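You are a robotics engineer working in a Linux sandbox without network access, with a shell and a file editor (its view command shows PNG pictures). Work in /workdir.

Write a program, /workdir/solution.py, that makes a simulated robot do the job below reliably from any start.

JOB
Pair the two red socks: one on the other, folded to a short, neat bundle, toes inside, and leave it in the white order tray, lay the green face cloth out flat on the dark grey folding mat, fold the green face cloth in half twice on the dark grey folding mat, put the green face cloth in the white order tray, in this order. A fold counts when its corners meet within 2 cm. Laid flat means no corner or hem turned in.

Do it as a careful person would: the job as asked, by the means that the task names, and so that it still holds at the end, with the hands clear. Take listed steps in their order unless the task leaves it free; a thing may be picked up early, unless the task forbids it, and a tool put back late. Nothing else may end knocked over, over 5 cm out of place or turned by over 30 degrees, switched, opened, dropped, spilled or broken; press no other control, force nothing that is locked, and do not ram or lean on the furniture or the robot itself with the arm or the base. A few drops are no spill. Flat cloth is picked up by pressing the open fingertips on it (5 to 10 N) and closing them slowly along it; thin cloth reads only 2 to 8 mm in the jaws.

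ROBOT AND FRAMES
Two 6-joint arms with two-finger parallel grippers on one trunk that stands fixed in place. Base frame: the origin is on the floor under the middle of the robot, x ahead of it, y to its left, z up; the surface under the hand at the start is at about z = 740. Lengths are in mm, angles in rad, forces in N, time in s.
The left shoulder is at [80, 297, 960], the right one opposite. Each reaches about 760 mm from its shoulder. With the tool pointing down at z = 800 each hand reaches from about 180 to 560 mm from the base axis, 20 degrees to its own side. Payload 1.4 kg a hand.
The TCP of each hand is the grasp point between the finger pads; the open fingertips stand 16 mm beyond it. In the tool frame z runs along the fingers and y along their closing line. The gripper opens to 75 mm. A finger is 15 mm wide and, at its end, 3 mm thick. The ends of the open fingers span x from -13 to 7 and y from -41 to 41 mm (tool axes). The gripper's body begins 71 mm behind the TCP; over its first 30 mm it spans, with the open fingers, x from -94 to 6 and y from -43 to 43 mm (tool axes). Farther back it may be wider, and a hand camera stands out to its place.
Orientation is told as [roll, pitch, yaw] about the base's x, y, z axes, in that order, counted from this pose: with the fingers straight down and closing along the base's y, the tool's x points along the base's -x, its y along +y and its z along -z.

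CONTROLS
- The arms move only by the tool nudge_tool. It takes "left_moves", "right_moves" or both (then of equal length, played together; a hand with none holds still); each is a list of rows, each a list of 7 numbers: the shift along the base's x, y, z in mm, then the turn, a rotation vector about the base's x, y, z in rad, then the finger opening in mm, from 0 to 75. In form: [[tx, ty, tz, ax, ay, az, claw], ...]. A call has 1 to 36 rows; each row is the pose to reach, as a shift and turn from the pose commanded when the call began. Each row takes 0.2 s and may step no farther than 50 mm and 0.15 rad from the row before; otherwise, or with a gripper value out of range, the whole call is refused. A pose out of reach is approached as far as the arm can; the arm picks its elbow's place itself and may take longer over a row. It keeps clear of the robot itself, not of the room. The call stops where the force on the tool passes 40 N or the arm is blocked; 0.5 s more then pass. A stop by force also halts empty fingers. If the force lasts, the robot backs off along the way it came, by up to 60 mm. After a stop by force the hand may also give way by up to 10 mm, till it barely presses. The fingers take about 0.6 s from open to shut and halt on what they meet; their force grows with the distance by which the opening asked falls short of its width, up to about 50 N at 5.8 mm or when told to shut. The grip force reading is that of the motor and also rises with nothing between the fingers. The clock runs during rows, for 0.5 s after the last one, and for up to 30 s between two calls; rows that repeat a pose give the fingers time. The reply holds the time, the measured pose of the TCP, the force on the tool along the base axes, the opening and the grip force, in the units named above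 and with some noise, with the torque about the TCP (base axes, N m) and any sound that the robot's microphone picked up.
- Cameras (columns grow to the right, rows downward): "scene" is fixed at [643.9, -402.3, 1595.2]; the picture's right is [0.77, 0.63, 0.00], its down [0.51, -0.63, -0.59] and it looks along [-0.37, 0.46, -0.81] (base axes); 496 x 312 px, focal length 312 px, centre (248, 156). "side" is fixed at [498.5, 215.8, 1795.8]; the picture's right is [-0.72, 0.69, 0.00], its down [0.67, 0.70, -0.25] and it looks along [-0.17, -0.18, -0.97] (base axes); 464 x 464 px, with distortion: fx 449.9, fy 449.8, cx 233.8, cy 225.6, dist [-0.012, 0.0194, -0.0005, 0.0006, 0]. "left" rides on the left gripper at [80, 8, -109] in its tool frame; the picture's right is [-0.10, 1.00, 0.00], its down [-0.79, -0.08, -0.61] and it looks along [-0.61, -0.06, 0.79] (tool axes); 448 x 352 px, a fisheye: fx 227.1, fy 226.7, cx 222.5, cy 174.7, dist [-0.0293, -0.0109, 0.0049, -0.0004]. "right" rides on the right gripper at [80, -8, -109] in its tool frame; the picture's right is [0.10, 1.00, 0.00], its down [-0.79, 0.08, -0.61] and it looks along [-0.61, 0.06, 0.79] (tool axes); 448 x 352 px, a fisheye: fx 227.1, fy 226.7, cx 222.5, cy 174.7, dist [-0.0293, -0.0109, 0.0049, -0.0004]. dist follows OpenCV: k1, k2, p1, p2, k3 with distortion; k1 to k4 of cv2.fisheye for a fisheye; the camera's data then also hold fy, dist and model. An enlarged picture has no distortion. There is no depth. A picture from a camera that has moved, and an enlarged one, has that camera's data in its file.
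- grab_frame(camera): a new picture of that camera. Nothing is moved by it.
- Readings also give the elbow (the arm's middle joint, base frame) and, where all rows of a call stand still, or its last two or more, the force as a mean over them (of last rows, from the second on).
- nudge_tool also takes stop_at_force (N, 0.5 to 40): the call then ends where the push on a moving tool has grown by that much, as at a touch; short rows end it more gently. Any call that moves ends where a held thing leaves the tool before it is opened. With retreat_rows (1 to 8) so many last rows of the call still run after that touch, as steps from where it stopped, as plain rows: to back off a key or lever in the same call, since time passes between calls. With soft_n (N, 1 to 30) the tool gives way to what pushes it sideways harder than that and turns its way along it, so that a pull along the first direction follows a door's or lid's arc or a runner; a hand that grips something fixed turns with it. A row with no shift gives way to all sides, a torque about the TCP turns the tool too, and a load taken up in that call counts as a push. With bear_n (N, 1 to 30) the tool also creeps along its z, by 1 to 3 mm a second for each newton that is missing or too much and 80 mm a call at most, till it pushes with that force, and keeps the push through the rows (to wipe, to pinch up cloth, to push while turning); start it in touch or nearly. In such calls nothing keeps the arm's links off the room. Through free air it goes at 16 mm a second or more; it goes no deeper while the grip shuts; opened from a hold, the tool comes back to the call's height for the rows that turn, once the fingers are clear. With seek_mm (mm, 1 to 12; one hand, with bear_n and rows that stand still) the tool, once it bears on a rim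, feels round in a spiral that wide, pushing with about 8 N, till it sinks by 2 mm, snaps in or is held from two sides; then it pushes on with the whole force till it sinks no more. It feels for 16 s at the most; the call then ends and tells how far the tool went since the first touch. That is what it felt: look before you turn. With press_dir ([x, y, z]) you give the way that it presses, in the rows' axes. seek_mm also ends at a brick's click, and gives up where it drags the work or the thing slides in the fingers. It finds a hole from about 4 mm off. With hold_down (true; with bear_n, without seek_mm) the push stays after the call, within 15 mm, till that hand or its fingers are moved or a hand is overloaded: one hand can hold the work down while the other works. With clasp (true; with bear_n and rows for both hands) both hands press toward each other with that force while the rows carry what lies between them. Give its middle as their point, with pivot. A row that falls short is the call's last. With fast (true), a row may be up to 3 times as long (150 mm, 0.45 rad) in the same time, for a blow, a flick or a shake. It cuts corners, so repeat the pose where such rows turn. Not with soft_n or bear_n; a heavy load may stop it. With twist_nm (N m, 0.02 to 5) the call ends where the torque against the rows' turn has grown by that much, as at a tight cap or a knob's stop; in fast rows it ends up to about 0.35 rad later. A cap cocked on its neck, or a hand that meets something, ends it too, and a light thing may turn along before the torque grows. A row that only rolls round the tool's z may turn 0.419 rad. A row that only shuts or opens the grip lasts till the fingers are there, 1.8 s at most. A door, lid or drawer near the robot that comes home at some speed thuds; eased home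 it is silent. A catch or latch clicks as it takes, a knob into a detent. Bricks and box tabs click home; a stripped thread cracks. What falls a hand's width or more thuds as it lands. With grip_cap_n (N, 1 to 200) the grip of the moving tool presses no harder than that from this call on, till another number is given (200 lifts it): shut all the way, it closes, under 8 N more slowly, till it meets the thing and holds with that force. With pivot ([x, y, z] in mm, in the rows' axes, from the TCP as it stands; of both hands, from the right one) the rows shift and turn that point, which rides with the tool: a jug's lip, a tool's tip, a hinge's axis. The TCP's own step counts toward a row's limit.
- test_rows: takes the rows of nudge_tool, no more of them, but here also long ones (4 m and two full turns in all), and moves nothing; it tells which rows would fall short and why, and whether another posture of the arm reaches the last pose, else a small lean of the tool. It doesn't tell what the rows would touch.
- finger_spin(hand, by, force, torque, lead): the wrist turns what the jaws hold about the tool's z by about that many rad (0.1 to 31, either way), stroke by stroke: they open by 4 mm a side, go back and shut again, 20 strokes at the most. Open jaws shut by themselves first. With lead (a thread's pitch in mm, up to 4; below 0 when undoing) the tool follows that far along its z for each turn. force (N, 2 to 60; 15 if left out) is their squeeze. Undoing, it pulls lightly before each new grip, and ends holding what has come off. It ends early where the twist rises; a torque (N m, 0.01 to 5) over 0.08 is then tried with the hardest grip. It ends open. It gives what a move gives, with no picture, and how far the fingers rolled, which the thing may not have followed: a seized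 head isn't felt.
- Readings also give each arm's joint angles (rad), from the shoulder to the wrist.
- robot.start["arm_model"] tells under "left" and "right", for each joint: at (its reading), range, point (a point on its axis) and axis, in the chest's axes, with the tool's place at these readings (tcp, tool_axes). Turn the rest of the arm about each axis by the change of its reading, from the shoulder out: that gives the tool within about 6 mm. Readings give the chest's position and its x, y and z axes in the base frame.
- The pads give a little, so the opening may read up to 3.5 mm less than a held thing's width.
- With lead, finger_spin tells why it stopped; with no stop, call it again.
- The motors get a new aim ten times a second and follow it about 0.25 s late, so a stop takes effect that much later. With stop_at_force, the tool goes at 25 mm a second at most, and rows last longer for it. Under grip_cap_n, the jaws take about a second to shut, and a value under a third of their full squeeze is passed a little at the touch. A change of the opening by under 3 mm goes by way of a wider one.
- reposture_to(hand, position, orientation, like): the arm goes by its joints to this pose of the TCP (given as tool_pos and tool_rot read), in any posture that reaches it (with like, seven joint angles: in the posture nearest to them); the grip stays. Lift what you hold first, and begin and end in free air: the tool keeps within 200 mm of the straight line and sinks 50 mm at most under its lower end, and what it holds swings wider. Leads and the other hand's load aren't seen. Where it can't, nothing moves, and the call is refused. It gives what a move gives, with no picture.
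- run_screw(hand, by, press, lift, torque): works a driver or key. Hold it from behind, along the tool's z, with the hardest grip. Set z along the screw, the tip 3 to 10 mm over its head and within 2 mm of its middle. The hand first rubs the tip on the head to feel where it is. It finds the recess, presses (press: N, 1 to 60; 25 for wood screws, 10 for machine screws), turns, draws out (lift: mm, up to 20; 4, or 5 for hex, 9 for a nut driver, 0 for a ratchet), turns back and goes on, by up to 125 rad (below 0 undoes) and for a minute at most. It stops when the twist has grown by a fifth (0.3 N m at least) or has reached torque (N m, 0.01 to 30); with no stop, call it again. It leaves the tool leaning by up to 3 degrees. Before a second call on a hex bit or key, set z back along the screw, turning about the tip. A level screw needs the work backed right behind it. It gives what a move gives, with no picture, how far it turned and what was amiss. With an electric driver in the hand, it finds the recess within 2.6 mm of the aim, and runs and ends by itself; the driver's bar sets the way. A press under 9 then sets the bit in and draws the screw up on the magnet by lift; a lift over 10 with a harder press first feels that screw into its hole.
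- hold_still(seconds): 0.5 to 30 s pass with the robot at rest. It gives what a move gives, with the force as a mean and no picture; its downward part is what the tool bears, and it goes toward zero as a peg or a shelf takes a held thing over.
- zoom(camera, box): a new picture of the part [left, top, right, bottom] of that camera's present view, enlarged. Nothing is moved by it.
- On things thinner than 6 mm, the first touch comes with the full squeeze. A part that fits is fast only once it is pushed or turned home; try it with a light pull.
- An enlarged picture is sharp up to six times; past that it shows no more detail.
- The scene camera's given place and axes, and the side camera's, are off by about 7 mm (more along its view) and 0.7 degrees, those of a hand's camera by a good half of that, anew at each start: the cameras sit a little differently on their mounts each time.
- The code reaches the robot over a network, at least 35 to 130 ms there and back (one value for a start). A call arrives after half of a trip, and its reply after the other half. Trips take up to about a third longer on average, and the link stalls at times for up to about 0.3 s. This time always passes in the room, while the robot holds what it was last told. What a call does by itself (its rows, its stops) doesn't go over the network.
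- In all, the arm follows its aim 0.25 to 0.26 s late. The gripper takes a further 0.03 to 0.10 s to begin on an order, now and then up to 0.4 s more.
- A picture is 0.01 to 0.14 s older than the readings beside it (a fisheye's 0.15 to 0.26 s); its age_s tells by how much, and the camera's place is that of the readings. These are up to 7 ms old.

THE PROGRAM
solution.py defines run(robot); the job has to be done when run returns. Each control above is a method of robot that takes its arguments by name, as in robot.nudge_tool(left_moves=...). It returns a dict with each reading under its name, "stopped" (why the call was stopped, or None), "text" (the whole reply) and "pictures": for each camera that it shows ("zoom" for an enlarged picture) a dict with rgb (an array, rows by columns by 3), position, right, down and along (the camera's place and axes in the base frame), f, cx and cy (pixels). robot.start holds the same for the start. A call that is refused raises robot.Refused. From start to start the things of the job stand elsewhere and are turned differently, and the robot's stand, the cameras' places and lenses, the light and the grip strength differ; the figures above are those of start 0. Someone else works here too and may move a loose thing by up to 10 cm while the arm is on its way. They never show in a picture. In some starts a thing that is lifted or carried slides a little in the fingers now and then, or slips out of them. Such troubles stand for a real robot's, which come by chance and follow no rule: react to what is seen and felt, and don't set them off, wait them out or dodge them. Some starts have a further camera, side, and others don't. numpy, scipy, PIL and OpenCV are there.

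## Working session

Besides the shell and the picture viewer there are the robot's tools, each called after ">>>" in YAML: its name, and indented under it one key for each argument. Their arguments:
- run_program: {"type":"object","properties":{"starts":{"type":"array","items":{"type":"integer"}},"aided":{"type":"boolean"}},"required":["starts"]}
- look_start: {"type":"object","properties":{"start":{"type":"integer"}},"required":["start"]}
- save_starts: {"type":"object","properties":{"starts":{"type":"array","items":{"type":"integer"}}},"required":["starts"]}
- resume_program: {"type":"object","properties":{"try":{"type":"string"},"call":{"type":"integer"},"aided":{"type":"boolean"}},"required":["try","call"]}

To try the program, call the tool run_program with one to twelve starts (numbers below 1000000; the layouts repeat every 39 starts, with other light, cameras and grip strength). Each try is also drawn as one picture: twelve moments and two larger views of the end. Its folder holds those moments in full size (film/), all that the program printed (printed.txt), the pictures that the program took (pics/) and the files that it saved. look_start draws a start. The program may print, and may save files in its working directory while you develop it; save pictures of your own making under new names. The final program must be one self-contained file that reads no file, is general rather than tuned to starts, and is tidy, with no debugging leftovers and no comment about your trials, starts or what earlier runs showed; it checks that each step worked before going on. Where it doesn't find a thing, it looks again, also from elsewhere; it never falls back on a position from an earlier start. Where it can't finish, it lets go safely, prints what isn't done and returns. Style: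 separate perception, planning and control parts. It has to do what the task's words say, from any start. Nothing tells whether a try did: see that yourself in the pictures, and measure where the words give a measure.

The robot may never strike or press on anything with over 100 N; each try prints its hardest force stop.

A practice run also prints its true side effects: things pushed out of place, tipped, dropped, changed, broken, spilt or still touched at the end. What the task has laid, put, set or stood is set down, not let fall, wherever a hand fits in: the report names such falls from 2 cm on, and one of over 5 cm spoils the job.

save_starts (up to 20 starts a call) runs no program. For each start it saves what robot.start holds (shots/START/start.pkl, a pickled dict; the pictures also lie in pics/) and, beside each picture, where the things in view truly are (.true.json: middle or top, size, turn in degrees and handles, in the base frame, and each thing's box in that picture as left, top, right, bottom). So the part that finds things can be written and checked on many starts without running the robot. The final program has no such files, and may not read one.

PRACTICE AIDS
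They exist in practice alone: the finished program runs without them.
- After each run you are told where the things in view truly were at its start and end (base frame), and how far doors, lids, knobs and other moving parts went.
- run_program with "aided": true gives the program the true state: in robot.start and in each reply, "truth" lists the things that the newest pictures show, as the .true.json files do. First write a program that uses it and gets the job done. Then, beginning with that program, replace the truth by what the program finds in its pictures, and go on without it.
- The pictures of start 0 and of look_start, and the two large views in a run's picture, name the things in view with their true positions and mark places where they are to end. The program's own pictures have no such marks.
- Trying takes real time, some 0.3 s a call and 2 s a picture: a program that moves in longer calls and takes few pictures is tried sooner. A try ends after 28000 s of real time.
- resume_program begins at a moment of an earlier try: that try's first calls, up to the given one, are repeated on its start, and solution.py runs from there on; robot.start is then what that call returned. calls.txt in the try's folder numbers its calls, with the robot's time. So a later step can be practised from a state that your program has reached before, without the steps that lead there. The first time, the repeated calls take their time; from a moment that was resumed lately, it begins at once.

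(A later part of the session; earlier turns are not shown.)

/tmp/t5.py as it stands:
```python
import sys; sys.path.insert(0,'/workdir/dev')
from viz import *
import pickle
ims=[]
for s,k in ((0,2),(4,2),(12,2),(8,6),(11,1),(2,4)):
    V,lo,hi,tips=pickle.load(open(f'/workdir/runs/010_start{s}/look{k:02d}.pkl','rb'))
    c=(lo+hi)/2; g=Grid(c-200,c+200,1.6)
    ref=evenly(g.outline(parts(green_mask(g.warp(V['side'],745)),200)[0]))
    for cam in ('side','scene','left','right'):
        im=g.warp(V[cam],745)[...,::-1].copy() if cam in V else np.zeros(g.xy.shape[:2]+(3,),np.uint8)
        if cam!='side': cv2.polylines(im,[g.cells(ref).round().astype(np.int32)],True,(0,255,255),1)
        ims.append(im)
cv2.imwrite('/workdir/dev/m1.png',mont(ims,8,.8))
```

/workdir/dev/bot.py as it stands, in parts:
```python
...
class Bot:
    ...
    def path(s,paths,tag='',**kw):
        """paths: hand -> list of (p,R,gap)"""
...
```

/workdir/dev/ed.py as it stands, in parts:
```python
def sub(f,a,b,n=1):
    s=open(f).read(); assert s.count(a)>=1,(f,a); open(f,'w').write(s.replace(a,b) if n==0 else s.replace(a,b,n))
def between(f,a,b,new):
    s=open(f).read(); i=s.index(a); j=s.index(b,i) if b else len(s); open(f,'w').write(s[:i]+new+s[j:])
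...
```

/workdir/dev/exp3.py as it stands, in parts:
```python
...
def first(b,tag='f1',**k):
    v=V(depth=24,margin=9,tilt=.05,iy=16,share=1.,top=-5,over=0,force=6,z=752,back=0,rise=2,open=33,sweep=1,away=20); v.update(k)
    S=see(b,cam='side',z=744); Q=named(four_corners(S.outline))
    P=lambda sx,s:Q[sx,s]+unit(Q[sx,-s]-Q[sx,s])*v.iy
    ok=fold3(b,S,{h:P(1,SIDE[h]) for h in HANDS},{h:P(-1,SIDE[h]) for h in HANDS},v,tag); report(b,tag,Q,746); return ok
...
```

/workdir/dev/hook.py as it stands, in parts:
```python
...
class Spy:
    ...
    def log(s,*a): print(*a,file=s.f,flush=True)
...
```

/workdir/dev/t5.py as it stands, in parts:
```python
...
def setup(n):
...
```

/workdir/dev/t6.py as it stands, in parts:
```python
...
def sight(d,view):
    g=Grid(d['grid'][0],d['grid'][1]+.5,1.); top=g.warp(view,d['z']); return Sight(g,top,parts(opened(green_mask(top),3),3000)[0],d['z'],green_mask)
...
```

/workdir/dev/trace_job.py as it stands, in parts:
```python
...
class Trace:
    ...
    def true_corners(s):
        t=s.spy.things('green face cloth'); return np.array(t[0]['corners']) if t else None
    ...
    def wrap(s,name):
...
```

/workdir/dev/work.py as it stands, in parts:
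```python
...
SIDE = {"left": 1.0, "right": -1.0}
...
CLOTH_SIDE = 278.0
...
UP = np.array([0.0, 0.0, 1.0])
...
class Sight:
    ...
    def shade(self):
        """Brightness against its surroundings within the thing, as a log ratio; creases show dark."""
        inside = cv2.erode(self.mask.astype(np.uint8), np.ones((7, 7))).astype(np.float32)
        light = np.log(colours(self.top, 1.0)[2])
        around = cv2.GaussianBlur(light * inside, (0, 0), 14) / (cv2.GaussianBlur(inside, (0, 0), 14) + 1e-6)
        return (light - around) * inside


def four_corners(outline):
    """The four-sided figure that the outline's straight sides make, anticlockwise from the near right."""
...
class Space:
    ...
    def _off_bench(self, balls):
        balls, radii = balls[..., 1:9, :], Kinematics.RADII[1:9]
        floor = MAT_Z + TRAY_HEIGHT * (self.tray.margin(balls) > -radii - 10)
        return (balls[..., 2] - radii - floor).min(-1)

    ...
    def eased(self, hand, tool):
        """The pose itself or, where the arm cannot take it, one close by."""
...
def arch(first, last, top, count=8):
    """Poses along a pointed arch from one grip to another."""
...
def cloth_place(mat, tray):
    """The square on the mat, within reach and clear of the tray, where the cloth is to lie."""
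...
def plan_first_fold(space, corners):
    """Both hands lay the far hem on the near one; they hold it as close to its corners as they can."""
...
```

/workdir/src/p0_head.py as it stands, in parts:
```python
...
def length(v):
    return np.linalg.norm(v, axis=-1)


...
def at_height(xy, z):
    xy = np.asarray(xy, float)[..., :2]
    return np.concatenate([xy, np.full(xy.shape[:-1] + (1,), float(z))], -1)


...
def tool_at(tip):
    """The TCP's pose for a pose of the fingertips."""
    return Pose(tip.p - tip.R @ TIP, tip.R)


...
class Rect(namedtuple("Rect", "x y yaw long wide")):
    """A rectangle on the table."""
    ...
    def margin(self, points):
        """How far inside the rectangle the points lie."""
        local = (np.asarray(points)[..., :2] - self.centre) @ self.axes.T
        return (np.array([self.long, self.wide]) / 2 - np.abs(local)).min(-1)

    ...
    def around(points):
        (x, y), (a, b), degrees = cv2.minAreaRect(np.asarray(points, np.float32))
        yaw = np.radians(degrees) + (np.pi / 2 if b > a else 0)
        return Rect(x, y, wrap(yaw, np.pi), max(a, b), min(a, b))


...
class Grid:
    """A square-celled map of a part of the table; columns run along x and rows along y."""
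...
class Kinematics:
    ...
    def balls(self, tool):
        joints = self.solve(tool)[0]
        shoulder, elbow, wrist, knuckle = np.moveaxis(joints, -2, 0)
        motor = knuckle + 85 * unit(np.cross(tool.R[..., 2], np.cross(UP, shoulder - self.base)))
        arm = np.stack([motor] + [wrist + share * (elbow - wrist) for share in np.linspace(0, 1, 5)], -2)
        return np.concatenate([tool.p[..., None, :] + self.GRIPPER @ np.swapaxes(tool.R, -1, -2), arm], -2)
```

```bash
cd /workdir; cat src/p6_job.py; cat dev/trace_job.py; cat dev/sol_job.py; cat dev/dry.py
```

```text
# ======================================================================================
# Control: manoeuvres with fabric
# ======================================================================================

HANGING = 1060.0        # height of the fingertips at which the cloth or a sock hangs free


class Handling:
    """Carries out plans. Each manoeuvre begins and ends with parked hands, or raises a Setback."""

    def __init__(self, body, eyes):
        self.body, self.eyes = body, eyes

    def _take_edges(self, sight, plan):
        """The inner finger stays on the fabric while the outer one scoops the edge up against it.

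        The edges are lifted a little, and put back unless all their layers have come along.
        Returns how far from their planned points on the fabric the fingers touched.
        """
        body, span = self.body, plan.style.depth + plan.style.margin
        outs = {hand: unit(tip_pose(grip).R[:2, 1]) for hand, grip in plan.first.items()}
        outs = {hand: out * np.sign(out @ plan.edges[hand].out) for hand, out in outs.items()}
        grips = {hand: grip._replace(p=grip.p + level(outs[hand]) * span / 2) for hand, grip in plan.first.items()}
        body.hover(grips, span)
        grips = self.eyes.recheck(sight, grips)
        body.touch(grips)
        misses = {hand: (body.arms[hand].tip.p - grip.p)[:2] for hand, grip in grips.items()}
        body.pinch({hand: -out * (span / 2 + 8) for hand, out in outs.items()})
        taken = {hand: body.arms[hand].tip.p for hand in outs}
        body.move({hand: [Way(taken[hand] - 6 * level(out) + 28 * UP)] for hand, out in outs.items()}, speed=100, rest=1)
        if not all(body.holds(hand, plan.style.thick) for hand in outs):
            self._leave_edges(plan._replace(goals=plan.edges),
                              {hand: taken[hand] + 8 * level(out) + 12 * UP for hand, out in outs.items()}, 1)
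            raise Setback("the fabric is not in the fingers")
        return misses

    def _leave_edges(self, plan, targets, tries=3):
        """Sets the edges down, opens with the lower finger still and draws the fingers out along themselves."""
        body, ways = self.body, {}
        body.close_in(targets, tries)
        for hand in targets:
            aim, out = body.arms[hand].aim, level(plan.goals[hand].out)
            p = aim.p + 3 * UP - 15 * aim.R[:, 1] * np.sign(aim.R[:, 1] @ out) * min(1, 2 * plan.style.back)
            ways[hand] = [Way(p, gap=30), Way(p + 10 * out - 15 * aim.R[:, 2]), Way(p + 10 * out - 50 * aim.R[:, 2])]
        body.move(ways, speed=[80, 150, 150])
        body.park(list(targets))

    def fold(self, sight, plan):
        """Leads the edges over an arch to their goals; where the fingers took them a little off, so they are left."""
        targets, arches = {}, {}
        for hand, miss in self._take_edges(sight, plan).items():
            out, onward = plan.edges[hand].out, plan.goals[hand].out
            first, last = plan.first[hand], plan.last[hand]
            targets[hand] = last.p + level((miss @ out) * onward - (miss @ left_of(out)) * left_of(onward))
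            first = first._replace(p=first.p + level(miss))
            top = length(targets[hand] - first.p) / 2 - plan.style.sag
            arches[hand] = [Way(*pose) for pose in arch(first, last._replace(p=targets[hand] + 8 * UP), top)[1:]]
        self.body.move(arches, speed=[120] + [150] * 4 + [120] * 2, rest=1)
        self._leave_edges(plan, targets)

    def drag(self, sight, plan):
        """Draws the fabric along the bench by one point of its edge."""
        (hand, first), (last,) = *plan.first.items(), plan.last.values()
        way = unit(last.p - first.p)
        self._take_edges(sight, plan)
        self.body.move({hand: [Way(first.p + 30 * way + 50 * UP), Way(last.p - 30 * way + 30 * UP, tip_pose(last).R),
                               Way(last.p + 4 * UP)]}, speed=[200, 200, 120], rest=1)
        self._leave_edges(plan, {hand: last.p}, 1)

    def stack(self, sight, plan, bulge):
        """Lays a sock on the other. Its heel hangs down, so it touches first and trails toward the bulge."""
        body, hang = self.body, ((sight.points - np.mean([grip.p[:2] for grip in plan.first.values()], 0)) @ bulge).max()
        misses = self._take_edges(sight, plan)
        targets = {hand: plan.last[hand].p + level(misses[hand]) for hand in HANDS}
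        body.move({hand: [Way(plan.first[hand].p + level(bulge) * 0.4 * hang + UP * (hang + 25))]
                   + [Way(targets[hand] + level(bulge) * aside * hang + UP * (up * hang + 6), tip_pose(plan.last[hand]).R)
                      for aside, up in ((0.9, 1.05), (0.8, 0.65), (0.3, 0.2), (0, 0))] for hand in HANDS},
                  speed=[150, 150, 100, 100, 100], rest=1)
        self._leave_edges(plan, targets)

    def lay_out(self, sight, plan):
        """Hangs the cloth up by two corners, pulls the hem between them straight and lays it down toward the robot."""
        body = self.body
        self._take_edges(sight, plan)
        middle, ahead = (plan.last["left"].p + plan.last["right"].p) / 2, -level(plan.goals["left"].out)

        def half_span():
            return length(body.arms["left"].tip.p - body.arms["right"].tip.p) / 2

        def point(hand, forward, z):
            return at_height(middle + forward * ahead + SIDE[hand] * half * np.cross(UP, ahead), z)

        half = min(half_span(), 120) - 6
        raised = {hand: tip_pose(grip._replace(tilt=tilted(-ahead[:2], 0.6))).R for hand, grip in plan.last.items()}
        body.move({hand: [Way(plan.first[hand].p + 60 * UP), Way(point(hand, 250, HANGING), raised[hand])] for hand in HANDS})
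        while half < 200:
            half += 12
            body.move({hand: [Way(point(hand, 250, HANGING))] for hand in HANDS}, speed=80, rest=1)
            if half - half_span() > 9:
                half = half_span() + 3
                break
        body.check_hold(HANDS)
        body.move({hand: [Way(point(hand, 380, HANGING - 20))] for hand in HANDS}, speed=150, rest=3)
        targets = {hand: point(hand, 0, plan.style.height) for hand in HANDS}
        body.move({hand: [Way(point(hand, 70, 775), tip_pose(plan.last[hand]).R), Way(targets[hand] + 4 * UP)] for hand in HANDS},
                  speed=[170, 100], rest=1)
        self._leave_edges(plan, targets)

    def _hang_up(self, sight, plan, hang):
        """Lifts a thing by one edge till it hangs, and brings it over the place where its far end is to lie."""
        (hand, first), (last,) = *plan.first.items(), plan.last.values()
        inward, ahead = level(sight.centre - first.p[:2]), -level(plan.goals[hand].out)
        over = MAT_Z + TRAY_HEIGHT + hang + 35
        self._take_edges(sight, plan)
        self.body.move({hand: [Way(first.p + inward + 0.8 * hang * UP), Way(at_height(first.p + 1.6 * inward, over)),
                               Way(at_height(last.p + hang * ahead, over), tip_pose(last).R)]}, speed=130, rest=1)

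    def _lay_down(self, plan, hang, shift=LEVEL):
        """Lowers a hanging thing on its far end and lays it down from there."""
        (hand, last), = plan.last.items()
        target, ahead = last.p + shift, -level(plan.goals[hand].out)
        ways = [Way(at_height(target + hang * ahead, self.body.arms[hand].aim.p[2]))]
        ways += [Way(target + hang * (on * ahead + up * UP) + 8 * UP) for on, up in ((1, 0.9), (0.25, 0.17), (0, 0))]
        self.body.move({hand: ways}, speed=110, rest=1)
        self._leave_edges(plan, {hand: target})

    def spread(self, sight, plan):
        """Hangs a sock or the cloth up by one point, so that it falls open, and lays it down at full length."""
        self._hang_up(sight, plan, SOCK_LENGTH - 40)
        self._lay_down(plan, SOCK_LENGTH - 40)

    def stow(self, sight, plan):
        """Carries a folded thing, hanging by one side, to the tray, which may have been moved meanwhile."""
        (hand, first), = plan.first.items()
        hang = ((first.p[:2] - sight.points) @ plan.edges[hand].out).max()
        self._hang_up(sight, plan, hang)
        self._lay_down(plan, hang, self.eyes.tray_shift())


# ======================================================================================
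# The job
# ======================================================================================

class Job:
    """Each step looks at the bench, says whether its work is done and, if not, makes one move toward it."""

    def __init__(self, robot):
        self.body = Body(robot)
        self.space = self.body.space
        self.eyes = Eyes(self.body)
        self.handling = Handling(self.body, self.eyes)
        self.chance = np.random.default_rng(0)
        self.sock_folds = None      # once the socks are paired, the number of folds made in them
        self.cuffward = None        # and the way from their toes to their cuffs
        self.folds = None           # once the cloth has lain flat, the number of folds made in it

    @property
    def mat(self):
        return self.body.calibration.mat

    def prepare(self):
        self.body.park()
        self.eyes.calibrate()
        return True

    def keep_at(self, step, moves, failure):
        for _ in range(moves):
            try:
                if step():
                    return
            except Setback as setback:
                if isinstance(setback, Blocked):
                    self.space.caution = min(self.space.caution + 5, 18)
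                self.body.let_go()
        raise Unfinished(failure)

    def in_tray(self, sight):
        return np.percentile(self.space.tray.margin(sight.points), 1) > -4

    def socks_still_stowed(self):
        return all(map(self.in_tray, self.eyes.find(red_mask, "the socks", MAT_Z + 13)))

    def sock_step(self):
        self.eyes.tray()
        sights = self.eyes.find(red_mask, "the socks", MAT_Z + 6 + 3.5 * (self.sock_folds or 0))
        if len(sights) == 1 and self.sock_folds is not None:
            sight = sights[0] = self.eyes.from_above(sights[0])
            if self.sock_folds == 2 and is_bundle(sight):
                if self.in_tray(sight):
                    return True
                return self.carry_out(self.handling.stow, sight, plan_bundle(self.space, sight, self.cuffward))
            pair = read_sock(sight, self.cuffward)
            if is_pair(sight, pair):
                toes_out = pair.size > 0.87 * SOCK_LENGTH
                plan = (plan_toe_fold if toes_out else plan_cuff_fold)(self.space, pair)
                if np.isfinite(plan.cost):
                    self.sock_folds = 1 if toes_out else 2
                    self.cuffward = unit((pair.cuff if toes_out else pair.at(0.45 * pair.size)[0]) - pair.toe)
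                    return self.handling.fold(sight, plan)
        self.sock_folds = 0 if len(sights) == 1 and self.sock_folds is not None else None
        self.cuffward = None
        socks = [read_sock(sight) for sight in sights]
        if len(socks) == 2 and all(map(is_flat_sock, sights, socks)):
            plan, lower = plan_stack(self.space, socks)
            if np.isfinite(plan.cost):
                self.sock_folds, self.cuffward = 0, unit(lower.cuff - lower.toe)
                return self.handling.stack(sights[socks[0] is lower], plan, lower.bulge)
        return self.sort_socks(sights, socks)

    def sort_socks(self, sights, socks):
        """Lays out anew the sock that lies worst."""
        def neatness(k):
            lie = (socks[k].cuff[1] - socks[k].toe[1]) / 600
            return is_flat_sock(sights[k], socks[k]) + lie + self.chance.normal(0, 0.1)

        k = min(range(len(socks)), key=neatness)
        others = np.concatenate([sight.points[::20] for sight in sights if len(sights) == 1 or sight is not sights[k]])
        plan = plan_spread(self.space, sights[k], socks[k], others, self.mat, self.chance)
        return self.carry_out(self.handling.spread, sights[k], plan)

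    def cloth_step(self):
        self.eyes.tray()
        sight = self.eyes.find(green_mask, "the face cloth", MAT_Z + 2 + 2.5 * (self.folds or 0))[0]
        if self.folds is not None or sight.area > 0.85 * CLOTH_SIDE ** 2:
            sight = self.eyes.from_above(sight)
        corners, place = four_corners(sight.outline), cloth_place(self.mat, self.space.tray)
        on_mat = self.mat.margin(corners).min() > -5
        if is_folded(sight, corners, 0) and on_mat:
            self.folds = 0
            plan = plan_first_fold(self.space, corners)
            if np.isfinite(plan.cost):
                return self.handling.fold(sight, plan)
        elif self.folds in (0, 1) and is_folded(sight, corners, 1):
            self.folds = 1
            plan = plan_second_fold(self.space, corners)
            if np.isfinite(plan.cost):
                return self.handling.fold(sight, plan)
        elif self.folds in (1, 2) and is_folded(sight, corners, 2):
            self.folds = 2
            return self.in_tray(sight) or self.carry_out(self.handling.stow, sight, plan_packet(self.space, corners))
        self.folds = None
        return self.open_out(sight, place)

    def open_out(self, sight, place):
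        """Makes one move toward a cloth that lies flat on its place."""
        in_tray = self.space.tray.margin(sight.points).max() > 0
        if not in_tray and length(sight.centre - place.centre) > 170:
            return self.carry_out(self.handling.drag, sight, plan_drag(self.space, sight, place, self.chance))
        if not in_tray and sight.area > self.chance.uniform(0.3, 0.5) * CLOTH_SIDE ** 2:
            plan = plan_lift(self.space, sight, place, self.chance)
            if np.isfinite(plan.cost):
                return self.handling.lay_out(sight, plan)
        return self.carry_out(self.handling.spread, sight, plan_shake_out(self.space, sight, place, self.chance))

    @staticmethod
    def carry_out(manoeuvre, sight, plan):
        if np.isinf(plan.cost):
            raise Setback("there is no way to reach it")
        manoeuvre(sight, plan)


def run(robot):
    job = Job(robot)
    try:
        job.keep_at(job.prepare, 3, "nothing is done: the robot could not take its bearings")
        job.keep_at(job.sock_step, 20, "the socks are not paired and in the tray, and the face cloth is not done")
        job.eyes.mat()
        job.keep_at(job.cloth_step, 30, "the face cloth is not folded and in the tray")
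        job.keep_at(job.socks_still_stowed, 2, "the socks have not stayed in the tray")
    except Unfinished as reason:
        job.body.let_go()
        print("Not done:", reason)
    else:
        print("Done: the socks and the face cloth are folded and in the tray.")
"""runs the real Job with logging and pictures"""
import os,pickle,time,traceback
import work as W
from work import *
from hook import Spy,saveimg
def D(P): return f'{P.cost:.1f}'+('' if P.first is None else ''.join(f' {h[0]}{P.first[h].p[:2]}y{np.degrees(P.first[h].yaw):.0f}l{np.degrees(P.first[h].lean):.0f}>{P.last[h].p[:2]}y{np.degrees(P.last[h].yaw):.0f}' for h in P.first))
class Trace:
    def __init__(s,robot,side=True,cached=True,resume=False):
        spy=s.spy=Spy(robot)
        if resume: spy.start=pickle.load(open(f'/workdir/shots/{spy.number}/start.pkl','rb'))
        job=s.job=Job(spy); b=s.b=spy.body=job.body; s.k=0; s.cached=cached; s.story=[]; s.last=None; s.views=[]
        if not side: b.fixed=['scene']
        if resume:
            b.use(pickle.load(open(f'/workdir/dev/cal_{spy.number}.pkl','rb'))[0]); b.wait(0.5)
            for a in b.arms.values(): a.command=a.read; a.gap=a.opening if a.opening>20 else 0
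        find=job.eyes.find
        def traced_find(colour,name,z):
            if time.time()-spy.t0>s.limit: raise Unfinished('time')
            S=find(colour,name,z); s.flush(); s.k+=1; t=''
            if colour is red_mask:
                for x in S:
                    r=Rect.around(x.outline); t+=f'[a{x.area/1000:.1f} {r.long:.0f}x{r.wide:.0f}'
                    try: t+=f' s{read_sock(x).size:.0f}]'
                    except Exception as e: t+=' ERR]'
            else:
                q=four_corners(S[0].outline); t=' '.join(f'{v:.0f}' for v in length(q-np.roll(q,-1,0)))+f' t{cKDTree(S[0].outline).query(q)[0].max():.0f} d{(S[0].shade()<-.08).sum()} m{job.mat.margin(q).min():.0f} y{np.degrees(wrap(heading(q[1]-q[0]),np.pi/2)):.0f}'
            spy.log(f'== LOOK {s.k} call {spy.n}',t,'at',S[0].centre,'tray',job.space.tray.centre)
            if colour is green_mask and s.true_corners() is not None: spy.log('TRUE',s.story[-1:],s.true_corners().ravel())
            g=S[0].grid; lo,hi=g.low,g.xy[-1,-1]
            v=b.close_up('side',box_points(lo,hi,15)) if 'side' in b.plain else b.close_up('scene',box_points(lo,hi,15))
            g2=Grid(lo,hi,max(hi-lo)/400); s.last=[g2,np.ascontiguousarray(g2.warp(v,z)[...,::-1]),t,'end']
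            if colour is green_mask or True: pickle.dump([(x.grid.low,x.top,np.packbits(x.mask),x.z) for x in S],open(f'look{s.k:02d}.pkl','wb'))
            return S
        job.eyes.find=traced_find
        fa=job.eyes.from_above
        def traced_fa(sight):
            cu=b.close_up; pic=b.picture; got={}
            b.close_up=lambda *a:got.setdefault('zoom',cu(*a)); b.picture=lambda *a:got.setdefault('plain',pic(*a))
            try: x=fa(sight)
            finally: del b.close_up,b.picture
            q=four_corners(x.outline); t=' '.join(f'{v:.0f}' for v in length(q-np.roll(q,-1,0)))+f' t{cKDTree(x.outline).query(q)[0].max():.0f} d{(x.shade()<-.08).sum()}'
            spy.log('== ABOVE',t,'corners',q.ravel()); tc=s.true_corners()
            pickle.dump(dict(zoom=got['zoom'],plain=got['plain'],mat=job.mat,tray=job.space.tray,folds=job.folds,truth=tc,z=x.z,grid=(x.grid.low,x.grid.xy[-1,-1]),story=list(s.story)),open(f'above{s.k:02d}.pkl','wb'))
            g=x.grid; g2=Grid(g.low,g.xy[-1,-1],max(g.xy[-1,-1]-g.low)/400); im=np.ascontiguousarray(g2.warp(got['zoom'],x.z)[...,::-1])
            if tc is not None:
                for p in tc: cv2.circle(im,tuple(int(v) for v in g2.cells(p).round()),2,(0,0,255),-1)
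            s.last=[g2,im,t+(f' E{s.error(job.folds):.0f}' if tc is not None else ''),'end']
            return x
        job.eyes.from_above=traced_fa
        le=job.handling._leave_edges; park=b.park
        def traced_le(plan,targets,*a):
            def p2(hands=HANDS):
                if s.releases:
                    for h in hands: b.raw_picture(h)
                    spy.log('released',spy.n)
                park(hands)
            b.park=p2
            try: le(plan,targets,*a)
            finally: del b.park
        job.handling._leave_edges=traced_le; s.releases=False
        for name in('fold','drag','spread','stack','stow','lay_out'): s.wrap(name)
        drift0=W.drift
        def traced_drift(view,sight,point,*a,**k):
            r=drift0(view,sight,point,*a,**k); spy.log('drift',r[0],f'{r[1]:.3f}'); return r
        W.drift=traced_drift
        ts=job.eyes.tray_shift
        def traced_ts():
            d=ts(); spy.log('tray_shift',d)
            if s.snaps:
                p=b.arms['left'].tip.p; v=b.close_up('scene',np.array([p+[x,y,z] for x in(-90,90) for y in(-90,90) for z in(-140,10)])); saveimg(f's{s.k:02d}x_hang',v.rgb)
            return d
        job.eyes.tray_shift=traced_ts; s.snaps=True; s.limit=2400
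        ci=b.close_in
        def traced_ci(targets,*a,**k):
            before={h:b.arms[h].tip.p-t for h,t in targets.items()}; ci(targets,*a,**k)
            spy.log('close_in',*[f'{h[0]} {before[h]} > {b.arms[h].tip.p-t}' for h,t in targets.items()])
        b.close_in=traced_ci
        let=b.let_go
        def traced_let():
            import sys; e=sys.exc_info()[1]; spy.log('SETBACK',e); s.story.append('!'+str(e)[:14].replace('the fabric is ','')+str(e)[14:24]); let()
        b.let_go=traced_let
    def true_corners(s):
        t=s.spy.things('green face cloth'); return np.array(t[0]['corners']) if t else None
    def error(s,folds):
        """after one fold more than folds"""
        c=s.true_corners()[:,:2]; d=length(c[:,None]-c)
        if folds is None: return np.abs(length(c-np.roll(c,1,0))-278).max()
        if folds==0: return min(max(d[0,1],d[2,3]),max(d[0,3],d[1,2]))
        return d.max()
    def wrap(s,name):
        f=getattr(s.job.handling,name)
        def g(sight,plan,*a):
            tag=name if name!='fold' else {W.TOE_FOLD.height:'toe',W.CUFF_FOLD.height:'cuff',W.FIRST_FOLD.height:'f1',W.SECOND_FOLD.height:'f2'}.get(plan.style.height,'fold')
            s.spy.log('== DO',tag,D(plan),'edges',*[f'{h[0]}{plan.edges[h].p}>{plan.goals[h].p}' for h in plan.edges]); s.story.append(tag)
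            if s.last:
                gr,im=s.last[:2]; s.last[3]=tag; I=lambda p:tuple(int(v) for v in gr.cells(p).round())
                for h in plan.first: cv2.circle(im,I(plan.first[h].p),4,(0,255,255),-1); cv2.circle(im,I(plan.last[h].p),4,(255,255,0),1)
            return f(sight,plan,*a)
        setattr(s.job.handling,name,g)
    def flush(s):
        if s.last:
            g,im,t,tag=s.last; cv2.putText(im,t,(3,im.shape[0]-6),0,.55,(255,255,255),1); cv2.imwrite(f's{s.k:02d}_{tag}.png',im); s.last=None
    def prepare(s):
        f=f'/workdir/dev/cal_{s.spy.number}.pkl'
        if s.cached and os.path.exists(f): s.b.use(pickle.load(open(f,'rb'))[0]); s.b.park()
        else:
            s.job.prepare(); pickle.dump((s.b.calibration,None),open(f,'wb'))
    def step(s,step,moves):
        try: s.job.keep_at(step,moves,'gave up'); s.story.append('OK'); ok=True
        except Unfinished as e: s.story.append(f'FAIL({e})'); ok=False
        except Exception: s.spy.log(traceback.format_exc()); s.story.append('CRASH'); ok=False
        s.flush(); return ok
    def end(s):
        s.spy.save(); t=f'{s.spy.clock:.0f}s '+' '.join(s.story); s.spy.log('STORY',t); print(t)
import sys; sys.path.insert(0,'/workdir/dev')
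from trace_job import *
def run(robot):
    n=Spy(robot).number
    T=Trace(robot,side=n%2==0); T.prepare()
    if T.step(T.job.sock_step,8):
        m=T.job.mat; T.job.eyes.mat()
        if m is not T.job.mat: T.story.append('MATMOVED')
        T.step(T.job.cloth_step,12)
    T.end()
"""dry run of the manoeuvres on a perfect robot: reports infeasible plans and bad rows"""
import sys; sys.path.insert(0,'/workdir/dev')
from t5 import *
import types
class Fake:
    class Refused(Exception): pass
    def __init__(s,n):
        s.start=pickle.load(open(f'/workdir/shots/{n}/start.pkl','rb')); s.r=dict(s.start); s.bad=[]; s.tag=''; s.rows=0
    def nudge_tool(s,**kw):
        b=s.body; poses={h:[b.arms[h].command] for h in HANDS}
        for h in HANDS:
            c=b.arms[h].command
            for m in kw.get(h+'_moves',[]): poses[h].append(Pose(c.p+m[:3],turn(m[3:6])@c.R))
            if h+'_moves' in kw:
                P=poses[h][-1]; s.r[h+'_tool_pos']=P.p; s.r[h+'_tool_rot']=Rotation.from_matrix(P.R@tool_axes(0).T).as_euler('xyz'); s.r[h+'_finger_gap']=max(kw[h+'_moves'][-1][6],6)
        n=max(map(len,poses.values())); s.rows+=n-1; B={}
        for h in HANDS:
            L=poses[h]+poses[h][-1:]*(n-len(poses[h])); T=Pose(np.array([p.p for p in L]),np.array([p.R for p in L])); ch=b.arms[h].chain
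            _,sl,roll=ch.solve(T); B[h]=ch.balls(T)
            if h+'_moves' not in kw: continue
            k=sl.argmin()
            if sl[k]<(0.03 if 'grip_cap_n' not in kw else 0.0): s.bad.append(f'{s.tag}:{h[0]} slack{sl[k]:.2f}@{T.p[k]}')
            if np.abs(roll).max()>ch.most_roll-.01 or np.abs(np.diff(roll)).max()>.5: s.bad.append(f'{s.tag}:{h[0]} roll')
            if b.space._off_robot(B[h]).min()<-8: s.bad.append(f'{s.tag}:{h[0]} robot{b.space._off_robot(B[h]).min():.0f}')
            if b.space._off_bench(B[h]).min()<2: s.bad.append(f'{s.tag}:{h[0]} bench{b.space._off_bench(B[h]).min():.0f}')
            tip=T.p+T.R@TIP; m=b.space.tray.margin(tip)
            if ((m>-8)&(m<14)&(tip[:,2]<788)).any(): s.bad.append(f'{s.tag}:{h[0]} rim')
        d=(length(B['left'][:,:,None]-B['right'][:,None])-Kinematics.RADII[:,None]-Kinematics.RADII).min()
        if d<-6: s.bad.append(f'{s.tag}:arms{d:.0f}')
        s.r['stopped']=None; return s.r
def rectsight(r,z=745):
    g=Grid(r.centre-230,r.centre+230,1.); return Sight(g,np.zeros(g.xy.shape[:2]+(3,),np.uint8),r.margin(g.xy)>0,z,green_mask)
def go(n,rng,reps=2):
    sp,mat,tray,S,socks=setup(n); F=Fake(n); job=Job(F); b=F.body=job.body; b.space.tray=tray; sp=b.space; Hd=job.handling
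    job.eyes.recheck=lambda s,g:g; job.eyes.tray_shift=lambda:LEVEL; b.park(); F.bad=[]; costs={}
    def do(tag,f,sight,plan,*a):
        F.tag=tag; costs.setdefault(tag,[]).append(round(float(plan.cost),1))
        if np.isfinite(plan.cost): f(sight,plan,*a)
    def look(sight):
        F.tag='look'; h,pose=sp.lookout(sight.outline); b.move({h:[Way(at_height(pose.p,max(pose.p[2],920)),pose.R),Way(*pose)]}); b.park([h])
    pl=cloth_place(mat,tray)
    for _ in range(reps):
        r=Rect(*(pl.centre+rng.normal(0,7,2)),rng.normal(0,.03),278,278); x=rectsight(r); q=r.corners; look(x)
        do('f1',Hd.fold,x,plan_first_fold(sp,q)); do('relay',Hd.lay_out,x,plan_lift(sp,x,pl,rng))
        r=Rect(*(r.centre-70*r.axes[0]),r.yaw,139,284); x=rectsight(r); look(x); P=plan_second_fold(sp,r.corners); do('f2',Hd.fold,x,P)
        do('shake',Hd.spread,x,plan_shake_out(sp,x,pl,rng))
        if P.first:
            r=Rect(*(r.centre+70*next(iter(P.goals.values())).out),r.yaw,142,146); x=rectsight(r); look(x); do('pk',Hd.stow,x,plan_packet(sp,r.corners))
        x=rectsight(Rect(*(tray.centre-70*tray.axes[0]),tray.yaw+.2,142,146)); look(x); do('out',Hd.spread,x,plan_shake_out(sp,x,pl,rng))
        x=rectsight(Rect(*(mat.centre+[rng.normal(0,30),-280]),rng.uniform(0,3),220,170)); do('drag',Hd.drag,x,plan_drag(sp,x,pl,rng))
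        x=rectsight(Rect(*(pl.centre+[0,-50]),rng.uniform(0,3),250,230)); do('lay',Hd.lay_out,x,plan_lift(sp,x,pl,rng))
    print(n,mat.centre,' '.join(f'{k}{max(v)}' for k,v in costs.items() if max(v)>2.5),'|',' '.join(dict.fromkeys(F.bad))[:420],flush=True)
if __name__=='__main__':
    for n in map(int,sys.argv[1].split(',')): go(n,np.random.default_rng(n))
```

```bash
cd /workdir; cat dev/hook.py; cat dev/ed.py; cat dev/build.sh; cat dev/t5.py; cat dev/rows.py; cat dev/cloth.py; cat dev/grid.py; ls runs | tail -15; ls runs/023_start117 | head -50
```

```text
"""development harness: logs every call, keeps the truth"""
import sys,os,pickle,time,json
import numpy as np, cv2
np.set_printoptions(precision=1,suppress=True,linewidth=200)
class Spy:
    def __init__(s,robot):
        s.r=robot; s.start=robot.start; s.Refused=robot.Refused; s.n=0; s.truth=robot.start.get('truth'); s.f=open('log.txt','w'); s.rec=[]; s.t0=time.time(); s.clock=0; s.body=None; s.quiet=False
        s.number=int(os.getcwd().split('start')[-1].split('_')[0])
    def log(s,*a): print(*a,file=s.f,flush=True)
    def __getattr__(s,name):
        def call(**kw):
            r=getattr(s.r,name)(**kw); s.n+=1
            if r.get('truth'): s.truth=r['truth']
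            s.clock=r.get('clock',s.clock)
            if name in('nudge_tool','hold_still'):
                s.rec.append((s.n,name,kw,{k:v for k,v in r.items() if k not in('pictures','truth','text')}))
                t=f"#{s.n} [{s.clock:.0f}|{time.time()-s.t0:.0f}] {name[:5]} {({k:v for k,v in kw.items() if 'moves' not in k and k!='press_dir'}) or ''}"
                for h in('left','right'):
                    if h+'_moves' in kw:
                        p=r[h+'_tool_pos']
                        if s.body:
                            s.body.arms[h].update(r); p=s.body.arms[h].tip.p
                        t+=f" {h[0].upper()}{len(kw[h+'_moves'])} {np.array(p)} Fz={r[h+'_contact_force'][2]} g={r[h+'_finger_gap']}/{r[h+'_gripper_force']:.0f}"
                if r['stopped']: t+=' STOP '+r['stopped'][:90]
                for k in r:
                    if 'reach' in k or 'sound' in k or 'clear' in k: t+=f' !{k[:24]}: {str(r[k])[-90:]}'
                s.log(t)
            return r
        return call
    def things(s,name): return [t for t in (s.truth or []) if t['name']==name]
    def save(s): pickle.dump(s.rec,open('rec.pkl','wb'))
def saveimg(name,rgb): cv2.imwrite(name+'.png',np.ascontiguousarray(rgb[...,::-1]))
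def begin(robot,fresh=False):
    import work as W
    spy=Spy(robot); b=W.Body(spy); spy.body=b
    f=f'/workdir/dev/cal_{spy.number}.pkl'
    if fresh or not os.path.exists(f):
        shots=W.calibrate(b); pickle.dump((b.calibration,shots),open(f,'wb'))
    else: b.use(pickle.load(open(f,'rb'))[0])
    return spy,b
def resume(robot):
    import work as W
    spy=Spy(robot); st=pickle.load(open(f'/workdir/shots/{spy.number}/start.pkl','rb'))
    spy.start=st; b=W.Body(spy); spy.body=b; b.use(pickle.load(open(f'/workdir/dev/cal_{spy.number}.pkl','rb'))[0])
    b.wait(0.5)
    for a in b.arms.values(): a.command=a.read; a.gap=a.opening if a.opening>20 else 0
    return spy,b
def snap(b,name,centre,rad=150,h=60,cams=('scene','side')):
    import work as W
    c=np.array(centre[:2],float); ims=[]
    for cam in cams:
        if cam in W.HANDS: ims.append(b.raw_picture(cam).rgb)
        elif cam in b.plain: ims.append(b.close_up(cam,W.box_points(c-rad,c+rad,h)).rgb)
    b.robot.k=getattr(b.robot,'__dict__').get('k',0)+1
    for cam,im in zip(cams,ims): saveimg(f's{b.robot.k:02d}_{name}_{cam}',im)
def sub(f,a,b,n=1):
    s=open(f).read(); assert s.count(a)>=1,(f,a); open(f,'w').write(s.replace(a,b) if n==0 else s.replace(a,b,n))
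def between(f,a,b,new):
    s=open(f).read(); i=s.index(a); j=s.index(b,i) if b else len(s); open(f,'w').write(s[:i]+new+s[j:])
H,K,S,L,Y,P,C,J=('/workdir/src/'+n+'.py' for n in 'p0_head p1_calib p2_socks p3_cloth p3_eyes p4_plan p5_control p6_job'.split())
#!/bin/bash
cd /workdir; cat src/p*.py > dev/work.py
import sys; sys.path.insert(0,'/workdir/dev')
from work import *
import work as W
import pickle,time,json,glob
np.set_printoptions(precision=0,suppress=True,linewidth=200)
def setup(n):
    st=pickle.load(open(f'/workdir/shots/{n}/start.pkl','rb'))
    T=json.load(open(glob.glob(f'/workdir/shots/{n}/**/*side.true.json',recursive=True)[0])); T=T if isinstance(T,list) else T['things']
    t=[t for t in T if t['name']=='white order tray' and 'top' in t][0]; tray=Rect(*t['top'][:2],wrap(np.radians(t['yaw']-90),np.pi),340,210)
    t=[t for t in T if 'mat' in t['name']][0]; c=t.get('top') or t.get('middle'); mat=Rect(*c[:2],0,390,330)
    sp=Space({h:Kinematics(st['arm_model'][h],np.array(st['chest position'])) for h in HANDS}); sp.tray=tray
    for cam in('side','scene'):
        g=Grid(mat.centre-260,mat.centre+260,1.); top=g.warp(View(st['pictures'][cam]),749); S=[Sight(g,top,m,749,red_mask) for m in parts(opened(red_mask(top),3),3000)]
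        socks=[read_sock(s) for s in S]
        if len(S)==2 and all(map(is_flat_sock,S,socks)): break
    o=np.argsort([s.heel[0] for s in socks])
    return sp,mat,tray,[S[k] for k in o],[socks[k] for k in o]
if __name__=='__main__':
  for n in map(int,sys.argv[1].split(',')):
    sp,mat,tray,S,socks=setup(n)
    print(n,mat.centre,[(s.toe,s.cuff,round(tray.margin(s.cuff))) for s in socks])
    e=sock_ends(socks[0])[0]; ch=sp.chains['right']
    for yaw in (heading(e.out)+np.pi/2,wrap(heading(e.out)-np.pi/2)):
      for tilt in (0.1,-0.1,-0.3):
        out=''
        for lean in (-0.5,-0.35,-0.2,0,0.2):
            tool=tool_at(tip_pose(Grip(at_height(e.p-5*e.out,742),wrap(yaw),lean,tilted(e.out,tilt))))
            _,sl,roll=ch.solve(tool); b=ch.balls(tool)
            out+=f' | s{sl:.2f} r{ch.most_roll-abs(roll):.2f} o{sp._off_robot(b):.0f}'
        print('  ',round(np.degrees(wrap(yaw))),tilt,out)
"""one row per start: rows.py RUN pattern [cell size]"""
import sys,glob,os,re; sys.path.insert(0,'/workdir/dev')
from mont import *
run,pat=sys.argv[1:3]; cell=int(sys.argv[3]) if len(sys.argv)>3 else 220; only=sys.argv[4].split(',') if len(sys.argv)>4 else None
R=[]
for d in sorted(glob.glob(f'/workdir/runs/{run}_start*'),key=lambda d:int(d.split('start')[-1])):
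    if only and d.split('start')[-1] not in only: continue
    fs=sorted(f for p in pat.split(',') for f in glob.glob(d+'/'+p)); row=[]
    for f in fs:
        im=cv2.imread(f); s=cell/max(im.shape[:2]); im=cv2.resize(im,None,fx=s,fy=s,interpolation=cv2.INTER_AREA if s<1 else cv2.INTER_CUBIC)
        c=np.zeros((cell,cell,3),np.uint8); c[:im.shape[0],:im.shape[1]]=im[:cell,:cell]
        cv2.putText(c,d.split('start')[-1]+' '+os.path.basename(f)[1:-4][:18],(2,11),0,.4,(0,255,255),1); row.append(c)
    if row: R.append(np.hstack(row))
W=max(r.shape[1] for r in R); k=max(1,int(np.sqrt(len(R)*cell/W*1.2)))
cv2.imwrite('/workdir/dev/m1.png',mont(R,k))
"""cloth.py RUN starts cell [max]: the cloth's looks, a row a start"""
import sys,glob,cv2,numpy as np,os
run=sys.argv[1]; cell=int(sys.argv[3]); mx=int(sys.argv[4]) if len(sys.argv)>4 else 12; skip=int(sys.argv[5]) if len(sys.argv)>5 else 0; R=[]
ds=[f'/workdir/runs/{run}_start{s}' for s in sys.argv[2].split(',')] if sys.argv[2]!='all' else sorted(glob.glob(f'/workdir/runs/{run}_start*'))
for d in ds:
    T=[]; s=d.split('start')[-1]
    for f in sorted(glob.glob(d+'/s[0-9]*.png')):
        im=cv2.imread(f)
        if (im[...,1].astype(int)-im[...,2]>18).mean()<0.04 or (im[...,2].astype(int)-im[...,1]>30).mean()>0.12: continue
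        k=cell/max(im.shape[:2]); im=cv2.resize(im,None,fx=k,fy=k,interpolation=cv2.INTER_AREA); c=np.zeros((cell,cell,3),np.uint8); c[:im.shape[0],:im.shape[1]]=im[:cell,:cell]
        cv2.putText(c,f'{s} '+os.path.basename(f)[1:-4],(2,11),0,.4,(0,255,255),1); T.append(c)
    T=T[skip:skip+mx]
    if T: R.append(np.hstack(T+[T[0]*0]*(mx-len(T))))
cv2.imwrite('/workdir/dev/m1.png',np.vstack(R))
"""grid.py RUN pattern cols cell"""
import sys,glob,os; import cv2,numpy as np
run,pat=sys.argv[1:3]; cols=int(sys.argv[3]); cell=int(sys.argv[4]); T=[]
for d in sorted(glob.glob(f'/workdir/runs/{run}*'),key=lambda d:int(d.split('start')[-1])):
  for f in sorted(f for p in pat.split(',') for f in glob.glob(d+'/'+p)):
    im=cv2.imread(f); s=cell/max(im.shape[:2]); im=cv2.resize(im,None,fx=s,fy=s,interpolation=cv2.INTER_AREA if s<1 else cv2.INTER_CUBIC)
    c=np.zeros((cell,cell,3),np.uint8); c[:im.shape[0],:im.shape[1]]=im[:cell,:cell]
    cv2.putText(c,d.split('start')[-1]+' '+os.path.basename(f)[1:-4][:22],(2,11),0,.4,(0,255,255),1); T.append(c)
while len(T)%cols: T.append(T[0]*0)
cv2.imwrite('/workdir/dev/m1.png',np.vstack([np.hstack(T[i:i+cols]) for i in range(0,len(T),cols)]))
022_start138
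022_start141
022_start155
023_start117
023_start118
023_start120
023_start121
023_start129
023_start132
023_start137
023_start138
023_start139
023_start141
023_start149
023_start155
calls.txt
film.png
log.txt
look01.pkl
look02.pkl
look03.pkl
look04.pkl
look05.pkl
look06.pkl
look07.pkl
look08.pkl
printed.txt
rec.pkl
s01_stack.png
s02_toe.png
s03_cuff.png
s04_stow.png
s05_stow.png
s05x_hang.png
s06_spread.png
s07_spread.png
s08_spread.png
solution.py
```

```bash
cd /workdir; cat > /tmp/e.py <<'E'
import sys; sys.path.insert(0,'/workdir/dev')
from ed import *
sub(J,"""            return at_height(middle + forward * ahead + SIDE[hand] * half * np.cross(UP, ahead), z)
""","""            aside = SIDE[hand] * half - max(0, half - 128)      # a long hem gives way from the tray
            return at_height(middle + forward * ahead + aside * np.cross(UP, ahead), z)
""")
sub(J,"""        self.folds = None
        return self.open_out(sight, place)

    def open_out(self, sight, place):""","""        doubled, self.folds = self.folds is not None and sight.area < 0.62 * CLOTH_SIDE ** 2, None
        return self.open_out(sight, place, doubled)

    def open_out(self, sight, place, doubled):""")
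sub(J,"if not in_tray and sight.area > self.chance","if not in_tray and not doubled and sight.area > self.chance")
T='/workdir/dev/trace_job.py'
between(T,"            q=four_corners(x.outline); t=","            return x\n","""            if sight.colour is green_mask:
                q=four_corners(x.outline); t=' '.join(f'{v:.0f}' for v in length(q-np.roll(q,-1,0)))+f' t{cKDTree(x.outline).query(q)[0].max():.0f} d{(x.shade()<-.08).sum()}'
            else:
                r=Rect.around(x.outline); t=f'a{x.area/1000:.1f} {r.long:.0f}x{r.wide:.0f}'
            spy.log('== ABOVE',t,'at',x.centre,'off',x.centre-sight.centre)
            pickle.dump(dict(zoom=got['zoom'],plain=got['plain'],mat=job.mat,tray=job.space.tray,folds=job.folds,sock_folds=job.sock_folds,cuffward=job.cuffward,z=x.z,top=x.top,low=x.grid.low,mask=np.packbits(x.mask),story=list(s.story)),open(f'above{s.k:02d}.pkl','wb'))
            g=x.grid; k=400/max(x.top.shape); g2=Grid(g.low,g.xy[-1,-1],1/k); im=cv2.resize(np.ascontiguousarray(x.top[...,::-1]),None,fx=k,fy=k,interpolation=cv2.INTER_CUBIC)
            s.last=[g2,im,t,'end']
""")
sub(T,"            if colour is green_mask and s.true_corners() is not None: spy.log('TRUE',s.story[-1:],s.true_corners().ravel())\n","")
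between(T,"    def true_corners(s):","    def wrap(s,name):","")
sub(T,"s.limit=2400","s.limit=3300")
E
python /tmp/e.py; bash dev/build.sh; sed -i "s/if b.space._off_bench(B\[h\]).min()<2:/if 'grip_cap_n' not in kw and b.space._off_bench(B[h]).min()<2:/" dev/dry.py; (python dev/dry.py 1,8 & python dev/dry.py 24,12; wait) 2>&1 | tail
```

```text
24 [400. -20.]  | f1:l bench-2 f1:l bench-4
1 [500. -70.]  | f1:l bench-9
8 [500. -20.]  | f1:l bench-2 f1:l bench2
12 [500. 130.] f1inf | shake:r bench1
```

```bash
cd /workdir; cat > /tmp/d.py <<'E'
import sys; sys.path.insert(0,'/workdir/dev')
from dry import *
for n in (1,24,12):
    sp,mat,tray,S,socks=setup(n); pl=cloth_place(mat,tray); print(n,mat.centre,tray.centre,round(tray.yaw,2),pl.centre, tray.margin(pl.corners))
    for dx in (0,8,16,24):
        r=Rect(pl.x+dx,pl.y,0,278,278); P=plan_first_fold(sp,r.corners)
        if P.first is None: print('  inf',dx); continue
        h='left'; poses=arch(P.first[h],P.last[h],139-24-12)
        print('  ',dx,round(P.cost,1),[(np.degrees(g.yaw).round(),np.degrees(g.lean).round()) for g in (P.first[h],P.last[h])],P.style.back,[round(float(sp._off_bench(sp.chains[h].balls(tool_at(p))))) for p in poses],[round(float(sp._off_bench(sp.chains[h].balls(sp.eased(h,tool_at(p)))))) for p in poses])
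E
python /tmp/d.py
```

```text
1 [500. -70.] [500. 215.] 0.0 [456. -70.] [-319. -319.  -41.  -41.]
   0 2.1 [(np.float64(-70.0), np.float64(32.0)), (np.float64(-75.0), np.float64(12.0))] 0.3 [40, 73, 109, 142, 127, 106, 107, 83] [40, 73, 109, 142, 127, 106, 107, 83]
   8 2.4 [(np.float64(-65.0), np.float64(32.0)), (np.float64(-70.0), np.float64(8.0))] 0.3 [41, 75, 111, 145, 131, 111, 108, 84] [41, 75, 111, 145, 131, 111, 108, 84]
   16 2.7 [(np.float64(-60.0), np.float64(32.0)), (np.float64(-65.0), np.float64(8.0))] 0.3 [41, 74, 111, 144, 129, 109, 108, 85] [41, 74, 111, 144, 129, 109, 108, 85]
  inf 24
24 [400. -20.] [414. 241.] -0.07 [420. -36.] [-319. -300.  -23.  -42.]
   0 1.3 [(np.float64(-90.0), np.float64(24.0)), (np.float64(-90.0), np.float64(12.0))] 0.3 [59, 91, 123, 156, 140, 117, 92, 69] [59, 91, 123, 156, 140, 117, 92, 69]
   8 1.5 [(np.float64(-90.0), np.float64(28.0)), (np.float64(-90.0), np.float64(12.0))] 0.3 [50, 83, 119, 147, 137, 115, 92, 69] [50, 83, 119, 147, 137, 115, 92, 69]
   16 1.5 [(np.float64(-85.0), np.float64(28.0)), (np.float64(-85.0), np.float64(12.0))] 0.3 [50, 83, 118, 151, 135, 113, 89, 66] [50, 83, 118, 151, 135, 113, 89, 66]
   24 1.4 [(np.float64(-70.0), np.float64(32.0)), (np.float64(-75.0), np.float64(12.0))] 0.3 [44, 77, 112, 144, 128, 107, 83, 60] [44, 77, 112, 144, 128, 107, 83, 60]
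12 [500. 130.] [500. 415.] 0.0 [456. 130.] [-319. -319.  -41.  -41.]
   0 2.1 [(np.float64(100.0), np.float64(-4.0)), (np.float64(95.0), np.float64(-4.0))] 0.3 [56, 85, 112, 135, 111, 82, 72, 49] [56, 85, 112, 135, 111, 82, 72, 49]
   8 2.3 [(np.float64(-75.0), np.float64(24.0)), (np.float64(-75.0), np.float64(8.0))] 0.3 [60, 92, 126, 157, 139, 116, 107, 84] [60, 92, 126, 157, 139, 116, 107, 84]
   16 2.7 [(np.float64(-70.0), np.float64(28.0)), (np.float64(-75.0), np.float64(8.0))] 0.3 [50, 83, 119, 151, 136, 115, 107, 84] [50, 83, 119, 151, 136, 115, 107, 84]
  inf 24
```

```bash
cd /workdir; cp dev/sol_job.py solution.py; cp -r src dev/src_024
```

```text
(no output)
```

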